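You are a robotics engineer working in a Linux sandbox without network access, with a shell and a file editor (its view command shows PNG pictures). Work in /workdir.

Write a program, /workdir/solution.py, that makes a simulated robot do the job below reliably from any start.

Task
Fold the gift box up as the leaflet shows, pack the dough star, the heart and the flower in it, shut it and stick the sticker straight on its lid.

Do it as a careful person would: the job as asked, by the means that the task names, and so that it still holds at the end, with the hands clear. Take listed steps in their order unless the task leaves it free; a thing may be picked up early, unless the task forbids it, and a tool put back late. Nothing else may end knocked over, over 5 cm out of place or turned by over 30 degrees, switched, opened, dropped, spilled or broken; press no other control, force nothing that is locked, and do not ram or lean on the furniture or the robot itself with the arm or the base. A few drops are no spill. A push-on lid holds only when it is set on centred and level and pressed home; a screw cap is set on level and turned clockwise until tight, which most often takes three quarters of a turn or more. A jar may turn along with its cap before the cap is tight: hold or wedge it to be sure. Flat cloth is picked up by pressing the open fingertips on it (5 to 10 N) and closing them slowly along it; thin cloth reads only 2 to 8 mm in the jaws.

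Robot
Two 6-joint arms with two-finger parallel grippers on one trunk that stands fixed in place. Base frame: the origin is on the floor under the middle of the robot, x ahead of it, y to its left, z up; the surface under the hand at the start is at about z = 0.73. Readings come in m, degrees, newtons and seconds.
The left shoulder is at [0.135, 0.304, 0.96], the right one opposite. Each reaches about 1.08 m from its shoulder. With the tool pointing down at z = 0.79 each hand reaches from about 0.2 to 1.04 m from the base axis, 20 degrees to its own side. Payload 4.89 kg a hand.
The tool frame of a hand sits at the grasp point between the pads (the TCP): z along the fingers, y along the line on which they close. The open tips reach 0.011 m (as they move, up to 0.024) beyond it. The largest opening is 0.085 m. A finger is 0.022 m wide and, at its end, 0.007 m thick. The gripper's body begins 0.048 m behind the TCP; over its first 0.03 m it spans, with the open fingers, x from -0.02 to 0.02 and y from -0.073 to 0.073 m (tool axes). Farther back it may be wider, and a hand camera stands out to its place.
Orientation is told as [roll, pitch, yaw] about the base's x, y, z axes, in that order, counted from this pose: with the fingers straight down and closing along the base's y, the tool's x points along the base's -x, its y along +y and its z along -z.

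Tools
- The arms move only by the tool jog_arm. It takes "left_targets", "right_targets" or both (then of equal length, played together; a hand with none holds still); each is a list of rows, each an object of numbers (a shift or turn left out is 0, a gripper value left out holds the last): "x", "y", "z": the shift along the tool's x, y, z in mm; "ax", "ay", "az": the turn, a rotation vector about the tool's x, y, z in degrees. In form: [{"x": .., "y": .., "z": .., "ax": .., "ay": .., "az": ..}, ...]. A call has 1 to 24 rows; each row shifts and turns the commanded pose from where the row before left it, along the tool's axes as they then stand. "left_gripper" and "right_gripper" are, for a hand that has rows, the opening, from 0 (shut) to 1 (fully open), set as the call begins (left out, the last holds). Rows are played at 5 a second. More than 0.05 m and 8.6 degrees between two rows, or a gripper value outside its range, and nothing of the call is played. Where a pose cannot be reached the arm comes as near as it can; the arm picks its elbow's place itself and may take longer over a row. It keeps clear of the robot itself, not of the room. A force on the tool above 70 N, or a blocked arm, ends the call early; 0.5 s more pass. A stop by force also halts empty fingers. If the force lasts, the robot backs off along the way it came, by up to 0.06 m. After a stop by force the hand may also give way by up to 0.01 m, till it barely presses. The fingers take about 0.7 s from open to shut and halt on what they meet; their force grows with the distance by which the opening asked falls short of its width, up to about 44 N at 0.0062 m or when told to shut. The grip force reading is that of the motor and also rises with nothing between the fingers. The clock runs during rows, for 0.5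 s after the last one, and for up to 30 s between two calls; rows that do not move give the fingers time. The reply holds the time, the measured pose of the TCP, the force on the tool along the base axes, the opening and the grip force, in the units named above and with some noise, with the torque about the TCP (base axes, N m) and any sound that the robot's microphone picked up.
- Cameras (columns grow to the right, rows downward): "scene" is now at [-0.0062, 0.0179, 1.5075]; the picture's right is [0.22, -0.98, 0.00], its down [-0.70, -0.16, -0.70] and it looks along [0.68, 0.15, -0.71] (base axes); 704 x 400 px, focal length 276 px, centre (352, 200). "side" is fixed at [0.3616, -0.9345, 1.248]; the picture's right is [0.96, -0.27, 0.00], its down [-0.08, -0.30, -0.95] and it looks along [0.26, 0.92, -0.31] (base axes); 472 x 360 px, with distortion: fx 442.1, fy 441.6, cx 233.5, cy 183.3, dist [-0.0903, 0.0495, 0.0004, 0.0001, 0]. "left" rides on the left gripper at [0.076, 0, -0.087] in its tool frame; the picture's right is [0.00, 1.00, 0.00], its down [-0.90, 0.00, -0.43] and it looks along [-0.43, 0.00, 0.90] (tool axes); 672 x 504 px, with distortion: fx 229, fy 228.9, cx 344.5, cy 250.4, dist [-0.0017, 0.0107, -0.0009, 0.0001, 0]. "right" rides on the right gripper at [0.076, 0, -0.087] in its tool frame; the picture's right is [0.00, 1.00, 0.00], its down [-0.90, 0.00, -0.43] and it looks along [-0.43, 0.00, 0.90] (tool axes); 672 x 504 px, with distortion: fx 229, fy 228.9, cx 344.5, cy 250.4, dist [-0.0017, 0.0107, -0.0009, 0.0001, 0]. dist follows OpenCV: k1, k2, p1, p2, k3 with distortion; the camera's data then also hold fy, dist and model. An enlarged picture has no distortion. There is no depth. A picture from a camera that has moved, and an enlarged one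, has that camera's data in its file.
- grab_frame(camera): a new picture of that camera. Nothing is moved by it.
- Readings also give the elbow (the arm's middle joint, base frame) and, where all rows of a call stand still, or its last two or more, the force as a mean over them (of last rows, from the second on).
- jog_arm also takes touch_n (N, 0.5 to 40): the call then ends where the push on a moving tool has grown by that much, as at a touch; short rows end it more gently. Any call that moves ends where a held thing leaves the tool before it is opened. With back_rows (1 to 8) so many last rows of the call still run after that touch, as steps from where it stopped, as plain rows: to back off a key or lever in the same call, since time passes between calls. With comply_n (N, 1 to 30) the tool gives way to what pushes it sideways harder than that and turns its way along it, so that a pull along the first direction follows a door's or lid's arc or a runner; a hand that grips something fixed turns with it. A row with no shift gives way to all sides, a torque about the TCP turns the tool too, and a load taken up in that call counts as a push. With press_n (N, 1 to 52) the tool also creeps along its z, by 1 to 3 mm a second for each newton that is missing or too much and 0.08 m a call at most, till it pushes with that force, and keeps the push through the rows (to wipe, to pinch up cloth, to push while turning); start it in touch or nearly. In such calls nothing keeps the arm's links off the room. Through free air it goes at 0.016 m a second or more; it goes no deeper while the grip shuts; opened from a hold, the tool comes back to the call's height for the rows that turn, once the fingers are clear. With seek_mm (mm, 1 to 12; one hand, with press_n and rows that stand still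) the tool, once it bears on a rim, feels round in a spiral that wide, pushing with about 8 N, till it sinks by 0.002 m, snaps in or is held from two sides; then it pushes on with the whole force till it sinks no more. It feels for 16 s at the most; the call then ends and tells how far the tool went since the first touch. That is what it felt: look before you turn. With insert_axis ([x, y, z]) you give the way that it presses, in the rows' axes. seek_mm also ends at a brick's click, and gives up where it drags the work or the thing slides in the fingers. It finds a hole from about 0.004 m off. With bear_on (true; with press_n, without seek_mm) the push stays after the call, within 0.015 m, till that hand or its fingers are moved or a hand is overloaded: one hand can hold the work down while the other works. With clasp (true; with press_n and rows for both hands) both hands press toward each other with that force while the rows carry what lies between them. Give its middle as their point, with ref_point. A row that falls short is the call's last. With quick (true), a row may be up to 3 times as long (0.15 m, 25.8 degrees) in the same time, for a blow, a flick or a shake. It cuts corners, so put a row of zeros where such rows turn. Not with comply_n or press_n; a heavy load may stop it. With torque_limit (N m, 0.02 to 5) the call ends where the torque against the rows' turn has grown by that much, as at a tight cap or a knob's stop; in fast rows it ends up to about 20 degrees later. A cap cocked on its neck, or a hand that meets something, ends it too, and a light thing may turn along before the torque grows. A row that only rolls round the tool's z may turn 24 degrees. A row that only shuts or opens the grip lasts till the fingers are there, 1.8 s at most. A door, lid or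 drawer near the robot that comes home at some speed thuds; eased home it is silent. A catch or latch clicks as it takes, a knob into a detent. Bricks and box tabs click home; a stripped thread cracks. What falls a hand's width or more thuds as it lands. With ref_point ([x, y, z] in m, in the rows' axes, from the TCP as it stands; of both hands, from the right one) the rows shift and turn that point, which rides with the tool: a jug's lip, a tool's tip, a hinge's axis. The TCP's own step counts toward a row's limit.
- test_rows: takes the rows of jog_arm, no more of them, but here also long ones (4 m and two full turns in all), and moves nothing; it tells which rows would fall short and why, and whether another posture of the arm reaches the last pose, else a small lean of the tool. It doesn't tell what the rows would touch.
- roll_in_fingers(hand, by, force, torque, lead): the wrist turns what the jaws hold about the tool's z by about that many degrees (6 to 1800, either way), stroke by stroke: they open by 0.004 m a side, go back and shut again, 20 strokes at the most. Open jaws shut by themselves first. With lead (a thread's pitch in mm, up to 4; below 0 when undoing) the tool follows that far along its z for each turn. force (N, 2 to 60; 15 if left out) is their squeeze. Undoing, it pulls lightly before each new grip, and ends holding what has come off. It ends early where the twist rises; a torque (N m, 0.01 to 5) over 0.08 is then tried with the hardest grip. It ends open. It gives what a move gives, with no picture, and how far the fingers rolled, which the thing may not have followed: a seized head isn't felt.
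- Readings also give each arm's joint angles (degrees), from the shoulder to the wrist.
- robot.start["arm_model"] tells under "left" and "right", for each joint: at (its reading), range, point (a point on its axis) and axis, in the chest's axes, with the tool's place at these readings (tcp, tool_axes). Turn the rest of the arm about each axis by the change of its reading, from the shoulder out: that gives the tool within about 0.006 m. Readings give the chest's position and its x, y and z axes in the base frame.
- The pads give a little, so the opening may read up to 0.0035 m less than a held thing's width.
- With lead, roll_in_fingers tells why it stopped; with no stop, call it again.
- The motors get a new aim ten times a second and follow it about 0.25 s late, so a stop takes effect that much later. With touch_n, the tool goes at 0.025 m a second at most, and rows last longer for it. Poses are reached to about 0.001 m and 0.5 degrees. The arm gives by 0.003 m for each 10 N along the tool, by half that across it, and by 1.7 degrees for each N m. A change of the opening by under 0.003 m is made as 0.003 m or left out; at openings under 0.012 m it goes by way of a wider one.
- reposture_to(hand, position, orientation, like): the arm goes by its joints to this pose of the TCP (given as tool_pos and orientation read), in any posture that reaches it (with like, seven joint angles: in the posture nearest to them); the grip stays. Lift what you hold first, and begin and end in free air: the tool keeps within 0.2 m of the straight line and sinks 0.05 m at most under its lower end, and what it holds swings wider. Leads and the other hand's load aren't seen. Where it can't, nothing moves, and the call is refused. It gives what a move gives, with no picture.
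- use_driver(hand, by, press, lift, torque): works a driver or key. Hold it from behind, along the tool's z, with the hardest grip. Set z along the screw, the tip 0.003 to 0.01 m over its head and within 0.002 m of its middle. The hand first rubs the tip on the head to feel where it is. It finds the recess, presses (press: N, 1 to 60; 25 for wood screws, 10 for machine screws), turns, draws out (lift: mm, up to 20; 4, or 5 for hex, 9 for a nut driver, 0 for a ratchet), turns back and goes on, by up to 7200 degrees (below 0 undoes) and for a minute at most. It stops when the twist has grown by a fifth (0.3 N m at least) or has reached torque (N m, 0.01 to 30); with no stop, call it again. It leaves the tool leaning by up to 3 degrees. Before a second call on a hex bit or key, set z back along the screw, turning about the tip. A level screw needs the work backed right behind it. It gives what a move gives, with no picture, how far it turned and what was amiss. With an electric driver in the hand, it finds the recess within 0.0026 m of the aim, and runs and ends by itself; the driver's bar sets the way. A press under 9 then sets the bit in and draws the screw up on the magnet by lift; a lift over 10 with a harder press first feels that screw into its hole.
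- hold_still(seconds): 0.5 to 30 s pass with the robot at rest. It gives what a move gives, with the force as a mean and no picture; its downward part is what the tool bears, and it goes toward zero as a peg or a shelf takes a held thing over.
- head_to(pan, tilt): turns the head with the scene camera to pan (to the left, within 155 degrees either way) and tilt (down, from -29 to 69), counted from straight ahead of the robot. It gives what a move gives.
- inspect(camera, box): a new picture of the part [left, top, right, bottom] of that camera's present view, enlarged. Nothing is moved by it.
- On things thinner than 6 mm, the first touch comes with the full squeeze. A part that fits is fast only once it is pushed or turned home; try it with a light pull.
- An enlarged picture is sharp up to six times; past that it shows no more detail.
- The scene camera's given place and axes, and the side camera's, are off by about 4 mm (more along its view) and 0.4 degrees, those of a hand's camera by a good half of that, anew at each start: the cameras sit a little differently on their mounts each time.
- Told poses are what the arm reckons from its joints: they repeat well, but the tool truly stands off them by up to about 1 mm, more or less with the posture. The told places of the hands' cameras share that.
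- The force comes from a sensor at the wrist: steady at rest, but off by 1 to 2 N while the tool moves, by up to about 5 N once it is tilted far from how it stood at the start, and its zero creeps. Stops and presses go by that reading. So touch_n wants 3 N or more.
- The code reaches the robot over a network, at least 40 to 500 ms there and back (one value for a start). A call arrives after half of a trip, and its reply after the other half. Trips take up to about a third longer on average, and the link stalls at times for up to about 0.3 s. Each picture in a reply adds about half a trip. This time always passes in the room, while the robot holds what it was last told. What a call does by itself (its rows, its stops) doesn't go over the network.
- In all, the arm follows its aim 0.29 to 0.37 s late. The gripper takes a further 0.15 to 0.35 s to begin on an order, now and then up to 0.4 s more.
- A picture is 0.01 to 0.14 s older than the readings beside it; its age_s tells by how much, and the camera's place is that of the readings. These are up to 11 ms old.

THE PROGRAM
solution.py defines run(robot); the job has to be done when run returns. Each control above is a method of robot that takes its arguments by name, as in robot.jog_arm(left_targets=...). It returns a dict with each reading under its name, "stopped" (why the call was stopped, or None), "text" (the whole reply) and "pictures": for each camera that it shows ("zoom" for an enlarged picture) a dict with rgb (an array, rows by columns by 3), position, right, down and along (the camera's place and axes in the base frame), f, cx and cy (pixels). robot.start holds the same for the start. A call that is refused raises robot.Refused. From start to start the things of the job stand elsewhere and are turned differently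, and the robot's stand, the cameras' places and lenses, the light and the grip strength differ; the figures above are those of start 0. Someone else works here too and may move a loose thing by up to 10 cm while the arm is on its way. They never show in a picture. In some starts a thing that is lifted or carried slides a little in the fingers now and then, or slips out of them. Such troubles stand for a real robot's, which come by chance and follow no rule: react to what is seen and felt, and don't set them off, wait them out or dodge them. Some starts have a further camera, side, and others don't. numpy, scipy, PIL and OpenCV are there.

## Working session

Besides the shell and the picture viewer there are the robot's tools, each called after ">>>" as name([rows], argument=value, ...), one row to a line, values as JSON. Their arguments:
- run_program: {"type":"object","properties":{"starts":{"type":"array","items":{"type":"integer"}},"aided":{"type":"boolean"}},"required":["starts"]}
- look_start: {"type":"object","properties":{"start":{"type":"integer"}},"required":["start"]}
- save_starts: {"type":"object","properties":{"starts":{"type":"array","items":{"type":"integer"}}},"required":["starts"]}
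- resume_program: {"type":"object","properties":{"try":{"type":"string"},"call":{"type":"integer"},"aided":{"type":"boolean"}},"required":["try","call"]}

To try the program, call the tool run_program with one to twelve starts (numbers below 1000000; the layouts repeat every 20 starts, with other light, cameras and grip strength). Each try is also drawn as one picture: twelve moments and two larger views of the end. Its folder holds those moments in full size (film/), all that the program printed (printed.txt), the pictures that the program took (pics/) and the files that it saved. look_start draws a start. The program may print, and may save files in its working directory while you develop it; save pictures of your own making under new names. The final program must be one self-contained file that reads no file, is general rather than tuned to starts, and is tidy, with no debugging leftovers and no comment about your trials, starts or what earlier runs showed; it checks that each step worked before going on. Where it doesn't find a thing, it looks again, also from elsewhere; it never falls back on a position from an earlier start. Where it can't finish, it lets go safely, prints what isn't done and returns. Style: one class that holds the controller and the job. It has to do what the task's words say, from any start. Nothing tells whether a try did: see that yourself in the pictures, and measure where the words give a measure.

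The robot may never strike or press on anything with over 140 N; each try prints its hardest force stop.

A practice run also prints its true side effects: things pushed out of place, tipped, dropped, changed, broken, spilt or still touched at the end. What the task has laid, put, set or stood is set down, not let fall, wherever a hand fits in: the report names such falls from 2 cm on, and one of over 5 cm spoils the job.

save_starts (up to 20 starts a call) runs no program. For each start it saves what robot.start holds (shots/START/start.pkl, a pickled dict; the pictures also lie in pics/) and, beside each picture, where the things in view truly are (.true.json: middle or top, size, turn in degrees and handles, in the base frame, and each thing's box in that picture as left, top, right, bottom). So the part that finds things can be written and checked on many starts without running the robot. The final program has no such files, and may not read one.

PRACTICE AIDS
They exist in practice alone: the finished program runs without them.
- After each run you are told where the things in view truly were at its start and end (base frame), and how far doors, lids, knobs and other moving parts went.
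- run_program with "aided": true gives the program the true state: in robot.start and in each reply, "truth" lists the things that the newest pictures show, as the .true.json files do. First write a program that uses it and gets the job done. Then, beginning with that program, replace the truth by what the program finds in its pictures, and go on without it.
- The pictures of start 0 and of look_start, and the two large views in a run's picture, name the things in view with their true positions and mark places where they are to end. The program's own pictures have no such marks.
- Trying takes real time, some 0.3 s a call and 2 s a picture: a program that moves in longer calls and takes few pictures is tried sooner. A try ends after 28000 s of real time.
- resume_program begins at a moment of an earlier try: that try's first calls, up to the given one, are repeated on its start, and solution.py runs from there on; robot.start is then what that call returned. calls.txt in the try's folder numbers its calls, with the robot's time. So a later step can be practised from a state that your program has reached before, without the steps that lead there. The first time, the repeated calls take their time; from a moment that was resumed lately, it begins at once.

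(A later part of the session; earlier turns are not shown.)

View /workdir/my/a.png

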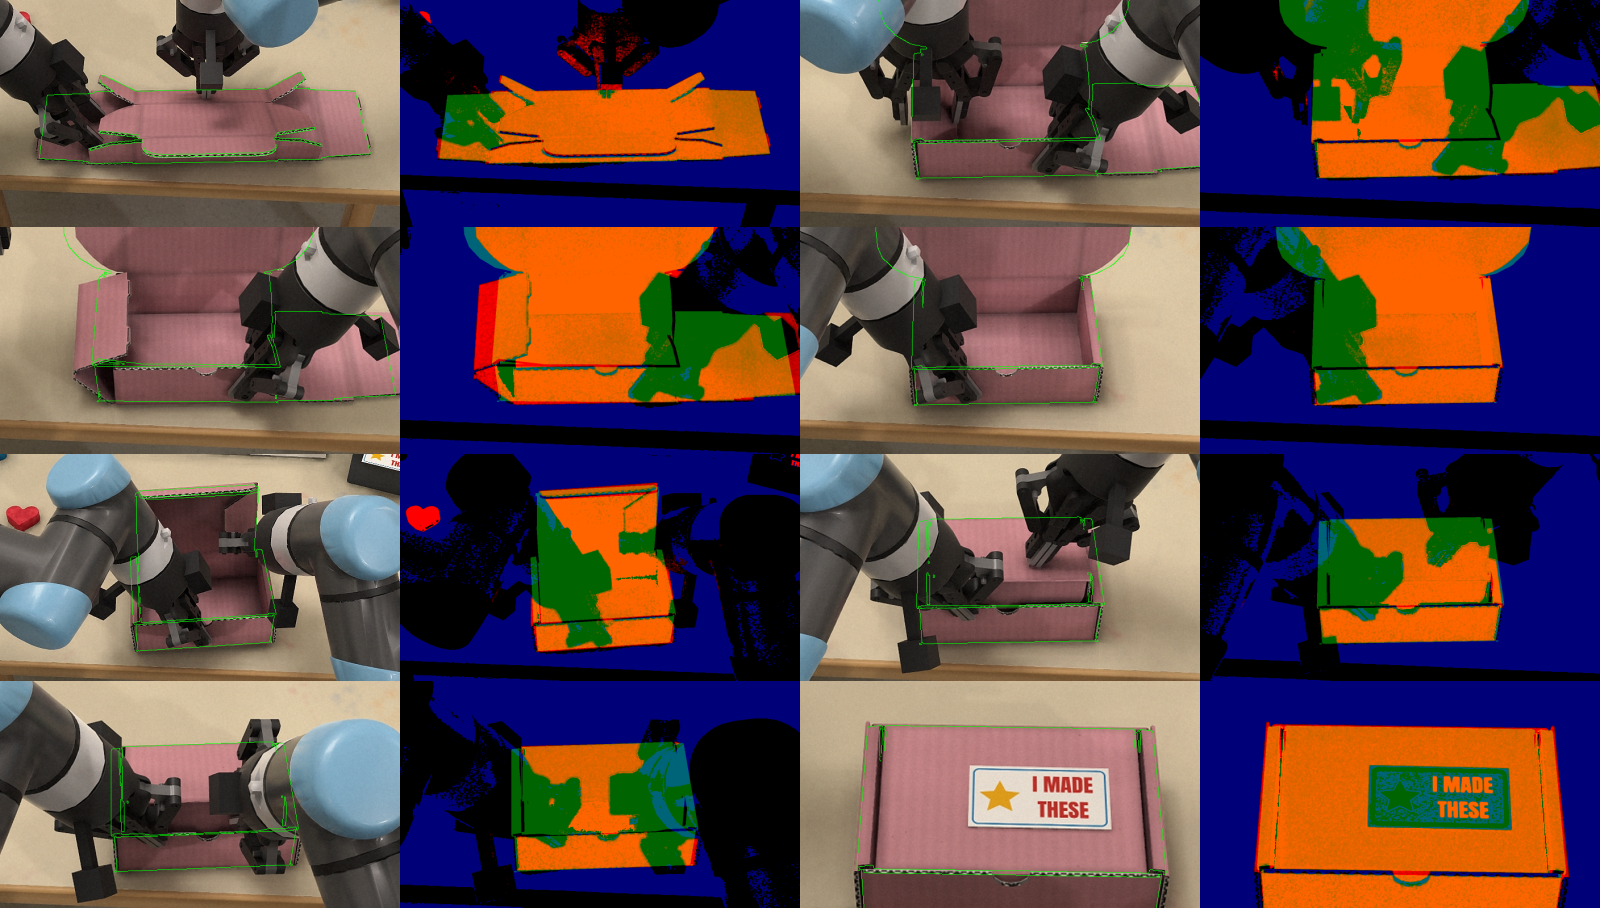

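```bash
cd /workdir && ls -la my && cat my/p1.py
```

```text
total 11880
drwxr-xr-x 2 agent agent    4096 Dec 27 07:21 .
drwxr-xr-x 7 agent agent    4096 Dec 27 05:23 ..
-rw-r--r-- 1 agent agent 1520652 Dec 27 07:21 a.png
-rwxr-xr-x 1 agent agent      71 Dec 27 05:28 b
-rw-r--r-- 1 agent agent  840296 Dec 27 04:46 b.png
-rw-r--r-- 1 agent agent    1253 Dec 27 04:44 e1.py
-rw-r--r-- 1 agent agent     914 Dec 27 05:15 e2.py
-rw-r--r-- 1 agent agent     961 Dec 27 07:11 e3.py
-rw-r--r-- 1 agent agent    1137 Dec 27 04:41 geo.py
-rw-r--r-- 1 agent agent    1510 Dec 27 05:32 kin.py
-rwxr-xr-x 1 agent agent      59 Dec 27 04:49 l
-rw-r--r-- 1 agent agent    5592 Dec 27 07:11 lib.py
-rw-r--r-- 1 agent agent 3373117 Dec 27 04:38 m_left.png
-rw-r--r-- 1 agent agent 3371283 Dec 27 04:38 m_right.png
-rw-r--r-- 1 agent agent 2934073 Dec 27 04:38 m_scene.png
-rw-r--r-- 1 agent agent    1006 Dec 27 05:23 map.py
-rw-r--r-- 1 agent agent    1103 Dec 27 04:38 mont.py
-rw-r--r-- 1 agent agent    1143 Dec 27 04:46 ortho.py
-rw-r--r-- 1 agent agent    4103 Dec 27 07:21 p1.py
-rw-r--r-- 1 agent agent    9756 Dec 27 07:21 p3.py
-rw-r--r-- 1 agent agent    1108 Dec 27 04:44 show.py
-rw-r--r-- 1 agent agent   14356 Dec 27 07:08 st.py
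-rw-r--r-- 1 agent agent    1129 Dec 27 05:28 t1.py
-rw-r--r-- 1 agent agent     890 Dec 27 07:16 t2.py
-rw-r--r-- 1 agent agent    2169 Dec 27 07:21 v1.py
"""Fold a gift box from its flat blank, pack three dough shapes, shut it and stick the sticker on.

Lengths are in millimetres and angles in degrees. A pose is a pair (point, rotation matrix).
The box frame sits under the middle of the box's base: x to the right, y toward the lid, z up.
"""
import re

import cv2
import numpy as np
from scipy.spatial.transform import Rotation

HANDS = ('left', 'right')
SIDE = {'left': -1, 'right': 1}
OTHER = {'left': 'right', 'right': 'left'}

FULL_OPENING = 85.0
TIP = 24.0                      # the shut fingertips reach this far beyond the TCP
FINGERTIP = np.array([(x, y * width, z) for x in (-11, 11) for y in (-1, 1) for width, z in ((7, 0), (12.5, -6))])
HAND_HULL = np.array([(x, y, z) for x, width, z in ((-20, 73, -75), (20, 73, -75), (92, 15, -110), (-55, 20, -120),
                                                    (-45, 45, -170), (45, 45, -170), (-60, 60, -230), (60, 60, -230))
                      for y in (-width, width)])
ARM_BASE = {'left': (60, 420), 'right': (60, -420)}
ARM_REACH = 890                 # from the arm's base axis, with the tool pointing down

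CARD = 3.0
HALF_DEPTH = 56.5               # from the base's middle to the front and the back crease
LID_HINGE = (57.5, 56.5)        # y and z, once the back wall stands
LID_LENGTH = 109.5
EDGE_GAP = 76                   # base's middle behind the table's edge: the front wall overhangs
BLANK_MIDDLE = (0, 55, 0)

# Each panel: parent, anticlockwise outline that starts and ends on its crease, indices of its cut edges.
PANELS = {
    'base': (None, [(-88, -56.5), (88, -56.5), (88, 56.5), (-88, 56.5)], ()),
    'front': ('base', [(-85, -56.5), (-85, -111.5), (85, -111.5), (85, -56.5)], (1,)),
    'back': ('base', [(85, 56.5), (85, 111.5), (-85, 111.5), (-85, 56.5)], ()),
    'lid': ('back', [(77.5, 111.5), (77.5, 221), (-77.5, 221), (-77.5, 111.5)], ()),
    'tuck': ('lid', [(72.5, 221), (72.5, 248), (69.5, 259), (61.5, 267), (50.5, 270), (-50.5, 270), (-61.5, 267),
                     (-69.5, 259), (-72.5, 248), (-72.5, 221)], range(9)),
    'right front ear': ('front', [(85, -110), (112, -107), (137.5, -93.5), (137.5, -63), (134, -59.5), (85, -59.5)],
                        range(5)),
    'right back ear': ('back', [(85, 59.5), (134, 59.5), (137.5, 63), (137.5, 93.5), (112, 107), (85, 110)], range(5)),
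    'right wall': ('base', [(88, -57.5), (143, -57.5), (143, 57.5), (88, 57.5)], (0, 2)),
    'right rim': ('right wall', [(143, -55), (150, -55), (150, 55), (143, 55)], (0, 2)),
    'right lining': ('right rim', [(150, -54), (204, -51), (204, 51), (150, 54)], range(3)),
    'right wing': ('lid', [(77.5, 114), (95, 119), (110, 131), (120, 146), (123.5, 161), (123.5, 199), (77.5, 215)],
                   range(6)),
}
PANELS.update({name.replace('right', 'left'): (parent.replace('right', 'left'), [(-x, y) for x, y in outline[::-1]], cuts)
               for name, (parent, outline, cuts) in PANELS.items() if name.startswith('right')})


def vector(*values):
    return np.array(values, float)


def cos_sin(degrees):
    return np.cos(np.radians(degrees)), np.sin(np.radians(degrees))


def turned(axis, degrees):
    """Rotation matrix about 'x', 'y', 'z' or a vector."""
    axis = np.eye(3)['xyz'.index(axis)] if isinstance(axis, str) else axis / np.linalg.norm(axis)
    return Rotation.from_rotvec(axis * np.radians(degrees)).as_matrix()


def wrapped(degrees):
    return (degrees + 180) % 360 - 180


def heading(rotation):
    return np.degrees(np.arctan2(rotation[1, 0], rotation[0, 0]))


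def outof(frame, points):
    """Points given in a frame, expressed in that frame's parent."""
    return np.asarray(points, float) @ frame[1].T + frame[0]


def into(frame, points):
    return (np.asarray(points, float) - frame[0]) @ frame[1]


def compose(frame, pose):
    return outof(frame, pose[0]), frame[1] @ pose[1]


def flat(outline, z=0.0):
    return np.column_stack([outline, np.full(len(outline), z)])


def polar_outline(radii, angles):
    return np.column_stack(cos_sin(np.asarray(angles, float))) * np.asarray(radii, float)[:, None]
```

```bash
cd /workdir && cat my/p3.py && cat my/v1.py
```

```text
    # ------------------------------------------------------------------ pictures

    def view(self, camera, picture):
        """A picture with its camera's pose; the scene camera's pose is corrected by the calibration."""
        pose = 1000 * np.array(picture['position']), np.array([picture[k] for k in ('right', 'down', 'along')]).T
        if camera == 'scene':
            pose = compose(self.scene_correction, pose)
        return dict(picture, camera=camera, pose=pose)

    def grab(self, camera):
        view = self.view(camera, self.call('grab_frame', camera=camera)['pictures'][camera])
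        self.frames[camera] = view
        if camera not in self.table_colour:
            ahead = np.mgrid[-150:151:10, -400:401:10].reshape(2, -1).T + (self.box['x'], self.box['y'])
            colours = self.sample(view, view['rgb'], flat(ahead, self.box['z'])[None])[0].astype(float)
            colours = colours[colours[:, 1] > 0.6 * np.percentile(colours[:, 1], 90)]
            self.table_colour[camera] = np.median(np.log(colours + 4), axis=0)
        return view

    def zoom(self, camera, points, margin):
        """An enlarged picture of the part of the camera's last frame that shows these points."""
        frame = self.frames[camera]
        pixels = self.project(frame, points)
        margin *= frame['f'] / into(frame['pose'], points)[:, 2].min()
        size = np.array(frame['rgb'].shape[1::-1])
        low = np.clip(pixels.min(axis=0) - margin, 0, size - 40)
        high = np.clip(pixels.max(axis=0) + margin, low + 40, size)
        box = [int(v) for v in (*low, *high)]
        return self.view(camera, self.call('inspect', camera=camera, box=box)['pictures']['zoom'])

    @staticmethod
    def project(view, points):
        seen = into(view['pose'], points)
        depth = np.maximum(seen[..., 2], 10)
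        x, y = seen[..., 0] / depth, seen[..., 1] / depth
        if view.get('dist') is not None:
            k1, k2, p1, p2, k3 = view['dist']
            r2 = np.minimum(x * x + y * y, 4)
            gain = 1 + r2 * (k1 + r2 * (k2 + r2 * k3))
            x, y = x * gain + 2 * p1 * x * y + p2 * (r2 + 2 * x * x), y * gain + 2 * p2 * x * y + p1 * (r2 + 2 * y * y)
        return np.stack([view['cx'] + view['f'] * x, view['cy'] + view.get('fy', view['f']) * y], axis=-1)

    def sample(self, view, image, points):
        return cv2.remap(image, self.project(view, points).astype('f4'), None, cv2.INTER_LINEAR)

    def plan_view(self, view, image, frame, reach, cell):
        """The image laid onto the plane z = 0 of a frame: columns along x, rows along y, the origin in the middle."""
        steps = np.arange(-int(reach / cell), int(reach / cell) + 1) * cell
        x, y = np.meshgrid(steps, steps)
        return self.sample(view, image, outof(frame, np.stack([x, y, 0 * x], axis=-1)))

    def tints(self, view):
        """Redness, blueness and lightness of each pixel, as logarithms relative to the table top."""
        logs = np.log(cv2.GaussianBlur(view['rgb'].astype('f4'), (0, 0), 0.6) + 4)
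        red, green, blue = cv2.split(logs - self.table_colour[view['camera']].astype('f4'))
        return red - green, blue - green, green

    def card_and_table(self, view):
        """How much each pixel looks like the pink card (0 to 1), and which pixels show the bare table."""
        red, blue, light = self.tints(view)
        card = np.clip(np.minimum((red + 0.7 * blue - 0.12) / 0.3, (red - 0.04) / 0.16), 0, 1) * (light > -2)
        table = (np.hypot(red, blue) < 0.15) & (light > -0.9)
        return card.astype('f4'), table

    def match(self, view, likeness, frame, faces, turns, reach, cell):
        """Where, within reach of a frame's origin, a body stands best on that frame's plane.

        Returns the quality (1 for a perfect silhouette) and the body's pose.
        """
        eye = into(frame, view['pose'][0])
        shadows = [[(eye + (face @ turned('z', turn).T - eye) * eye[2] / (eye[2] - face[:, 2:]))[:, :2] for face in faces]
                   for turn in turns]
        half = int(max(np.abs(np.vstack(shadow)).max() for shadow in shadows) / cell) + 10
        plan = self.plan_view(view, likeness, frame, reach + half * cell, cell)
        best = (-np.inf, None)
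        for turn, shadow in zip(turns, shadows):
            fine = np.zeros((4 * (2 * half + 1),) * 2, 'f4')
            for polygon in shadow:
                cv2.fillPoly(fine, [np.int32((polygon / cell + half) * 4 + 2)], 1)
            body = cv2.resize(fine, None, fx=0.25, fy=0.25, interpolation=cv2.INTER_AREA)
            kernel = (2 * body - cv2.dilate(body, np.ones((15, 15), 'u1'))) / body.sum()
            scores = cv2.matchTemplate(plan, kernel, cv2.TM_CCORR)
            _, quality, _, place = cv2.minMaxLoc(scores)
            if quality > best[0]:
                shift = (np.array(place) - (len(scores) - 1) / 2) * cell
                best = quality, compose(frame, (vector(*shift, 0), turned('z', turn)))
        return best

    # ------------------------------------------------------------------ seeing the box

    @staticmethod
    def frame_of(box):
        return (vector(box['x'], box['y'], box['z']),
                Rotation.from_euler('xyz', [box['pitch'], box['roll'], box['yaw']], degrees=True).as_matrix())

    @staticmethod
    def panel_poses(box, frame):
        poses = {}
        for name, (parent, outline, _) in PANELS.items():
            if parent is None:
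                poses[name] = frame
            else:
                start, end = flat([outline[0], outline[-1]], CARD / 2)
                fold = turned(start - end, box[name])
                poses[name] = compose(poses[parent], (start - fold @ start, fold))
        return poses

    def box_faces(self, frame):
        return [outof(pose, flat(PANELS[name][1], CARD)) for name, pose in self.panel_poses(self.box, frame).items()]

    def draw_box(self, view, box):
        """The card as the view should show it: 1 on its faces, 0 on its cut edges and beside it."""
        height, width = view['rgb'].shape[:2]
        image = np.zeros((2 * height, 2 * width), 'u1')
        eye = view['pose'][0]
        panels = []
        for name, pose in self.panel_poses(box, self.frame_of(box)).items():
            _, outline, cuts = PANELS[name]
            if not (name.endswith('ear') and box[name.split()[0] + ' rim'] > 45):
                near = CARD * (into(pose, eye)[2] > CARD / 2)
                faces = outof(pose, [flat(outline, near), flat(outline, CARD - near)])
                panels.append((np.linalg.norm(faces.mean(axis=(0, 1)) - eye), faces, cuts))
        for distance, faces, cuts in sorted(panels, key=lambda panel: -panel[0]):
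            near, far = np.int32(self.project(view, faces) * 32 + 8)
            cv2.line(image, (near[0] + far[0]) // 2, (near[-1] + far[-1]) // 2, 255,
                     max(1, int(2 * CARD * view['f'] / distance) - 1), shift=4)
            for i in cuts:
                cv2.fillConvexPoly(image, np.array([near[i], near[i + 1], far[i + 1], far[i]]), 0, shift=4)
            cv2.fillConvexPoly(image, near, 255, shift=4)
        return cv2.resize(image, (width, height), interpolation=cv2.INTER_AREA).astype('f4') / 255

    def fit_box(self, view, box, spreads, scans=None):
        """Fit the model of the box to a view.

        spreads names the values that may change, with their uncertainty; scans lists, for creases that may be
        far off, the angles to try. Returns the fitted values and the share of the model's outline that is seen.
        """
        box, prior = dict(box), dict(box)
        card, table = self.card_and_table(view)
        scale = view['f'] / np.linalg.norm(self.frame_of(box)[0] - view['pose'][0])
        brush = np.ones((int(4 * scale) * 2 + 1,) * 2, 'u1')
        hidden = cv2.dilate(cv2.morphologyEx(np.uint8((card < 0.5) & ~table), cv2.MORPH_OPEN, brush), np.ones((3, 3), 'u1'))
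        evidence = cv2.GaussianBlur((2 * card - 1) * (hidden == 0), (0, 0), scale)
        for blur in (5, 5, 2.5, 2.5, 1.2, 1.2, 0.8):
            if blur in (5, 1.2):
                for name, angles in (scans or {}).items():
                    scores = [np.vdot(self.draw_box(view, {**box, name: a}), evidence) for a in angles]
                    box[name] = prior[name] = float(angles[np.argmax(scores)])

            def soft(image):
                return cv2.GaussianBlur(image, (0, 0), blur * scale)

            drawn = self.draw_box(view, box)
            slopes = [soft((self.draw_box(view, {**box, name: box[name] + step})
                            - self.draw_box(view, {**box, name: box[name] - step})) * (hidden == 0)) / (2 * step)
                      for name in spreads for step in [blur * (0.6 if name in 'x y z' else 0.3)]]
            slopes.append(soft(cv2.morphologyEx(drawn, cv2.MORPH_GRADIENT, np.ones((3, 3), 'u1')) * (hidden == 0)))
            jacobian = np.array([slope.ravel() for slope in slopes]) * (0.2 * np.sqrt(blur) / scale)
            error = soft((card - drawn) * (hidden == 0)).ravel() * (0.2 * np.sqrt(blur) / scale)
            weights = 1 / np.array([*spreads.values(), 10.0]) ** 2
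            offsets = np.array([prior[name] - box[name] for name in spreads] + [0])
            change = np.linalg.solve(jacobian @ jacobian.T + np.diag(weights), jacobian @ error + weights * offsets)
            for name, amount in zip(spreads, change):
                box[name] += amount
        drawn = self.draw_box(view, box)
        band = cv2.morphologyEx(np.uint8(drawn > 0.5), cv2.MORPH_GRADIENT, brush) > hidden
        inside, outside = band & (drawn > 0.9), band & (drawn < 0.1)
        return box, (card[inside].sum() / (inside.sum() + 100) - card[outside].sum() / (outside.sum() + 1))
import sys,pickle,glob,json,time
src=open('my/p1.py').read()+"\nclass J:\n    pass\n"+open('my/p3.py').read()
exec(src)
NM={'front wall':'front','back wall':'back','lid':'lid','tuck flap':'tuck'}
for h in HANDS: NM.update({f'{h} front ear':f'{h} front ear',f'{h} back ear':f'{h} back ear',f'{h} outer wall':f'{h} wall',f'{h} wall top':f'{h} rim',f'{h} inner wall':f'{h} lining',f'{h} lid wing':f'{h} wing'})
def truebox(T,b=None):
    b=dict(b or dict.fromkeys([*PANELS,'pitch','roll'],0.0)); e=T['gift box']
    b.update(x=e['centre'][0]*1000,y=e['centre'][1]*1000,z=730.,yaw=e['yaw'])
    for k,v in NM.items():
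        if 'gift box '+k in T: b[v]=T['gift box '+k]['now']
    return b
def job(start):
    j=J(); j.scene_correction=(np.zeros(3),np.eye(3)); j.frames={}; j.table_colour={}
    st=pickle.load(open(f'shots/{start}/start.pkl','rb')); T={}
    for f in glob.glob(f'shots/{start}/pics/*.true.json'):
        t=json.load(open(f)); t=t.get('things',t) if isinstance(t,dict) else t
        for e in t: T[e['name']]=e
    j.box=truebox(T); j.call=lambda n,**k: st; j.T=T
    return j
def overlay(j,v,b):
    im=v['rgb'][:,:,::-1].copy(); d=j.draw_box(v,b)
    e=cv2.Canny(np.uint8(d*255),100,200)>0; im[e]=(0,255,0)
    c,t=j.card_and_table(v); m=np.dstack([t*120,d*100,c*255]).astype('u1')
    return np.hstack([im,m])
if __name__=='__main__':
    j=job(3); j.grab('scene'); out=[]
    for f in sorted(glob.glob('runs/02[5-9]*/p*.pkl')+glob.glob('runs/03[0157]*/p*.pkl')):
        pic,T,r=pickle.load(open(f,'rb'))
        if pic['position'][2]<1.4: continue
        v=j.view('scene',pic); b=truebox(T); t=time.time()
        if 'gift box right wall top' in T and b['right rim']>45: b['left rim']=79; b['left lining']=100; b['left wall']=90
        b2,q=j.fit_box(v,b,dict(x=20,y=20,yaw=10))
        print(f[5:8],f[-12:-4],pic['rgb'].shape,'q %.2f'%q,[round(b2[k]-b[k],1) for k in('x','y','yaw')],'%.1fs'%(time.time()-t))
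        out.append(cv2.resize(overlay(j,v,b2),(800,227),interpolation=cv2.INTER_AREA))
    sel=[out[i] for i in np.linspace(0,len(out)-1,8).astype(int)]
    cv2.imwrite('my/a.png',np.vstack([np.hstack(sel[i:i+2]) for i in range(0,8,2)]))
```

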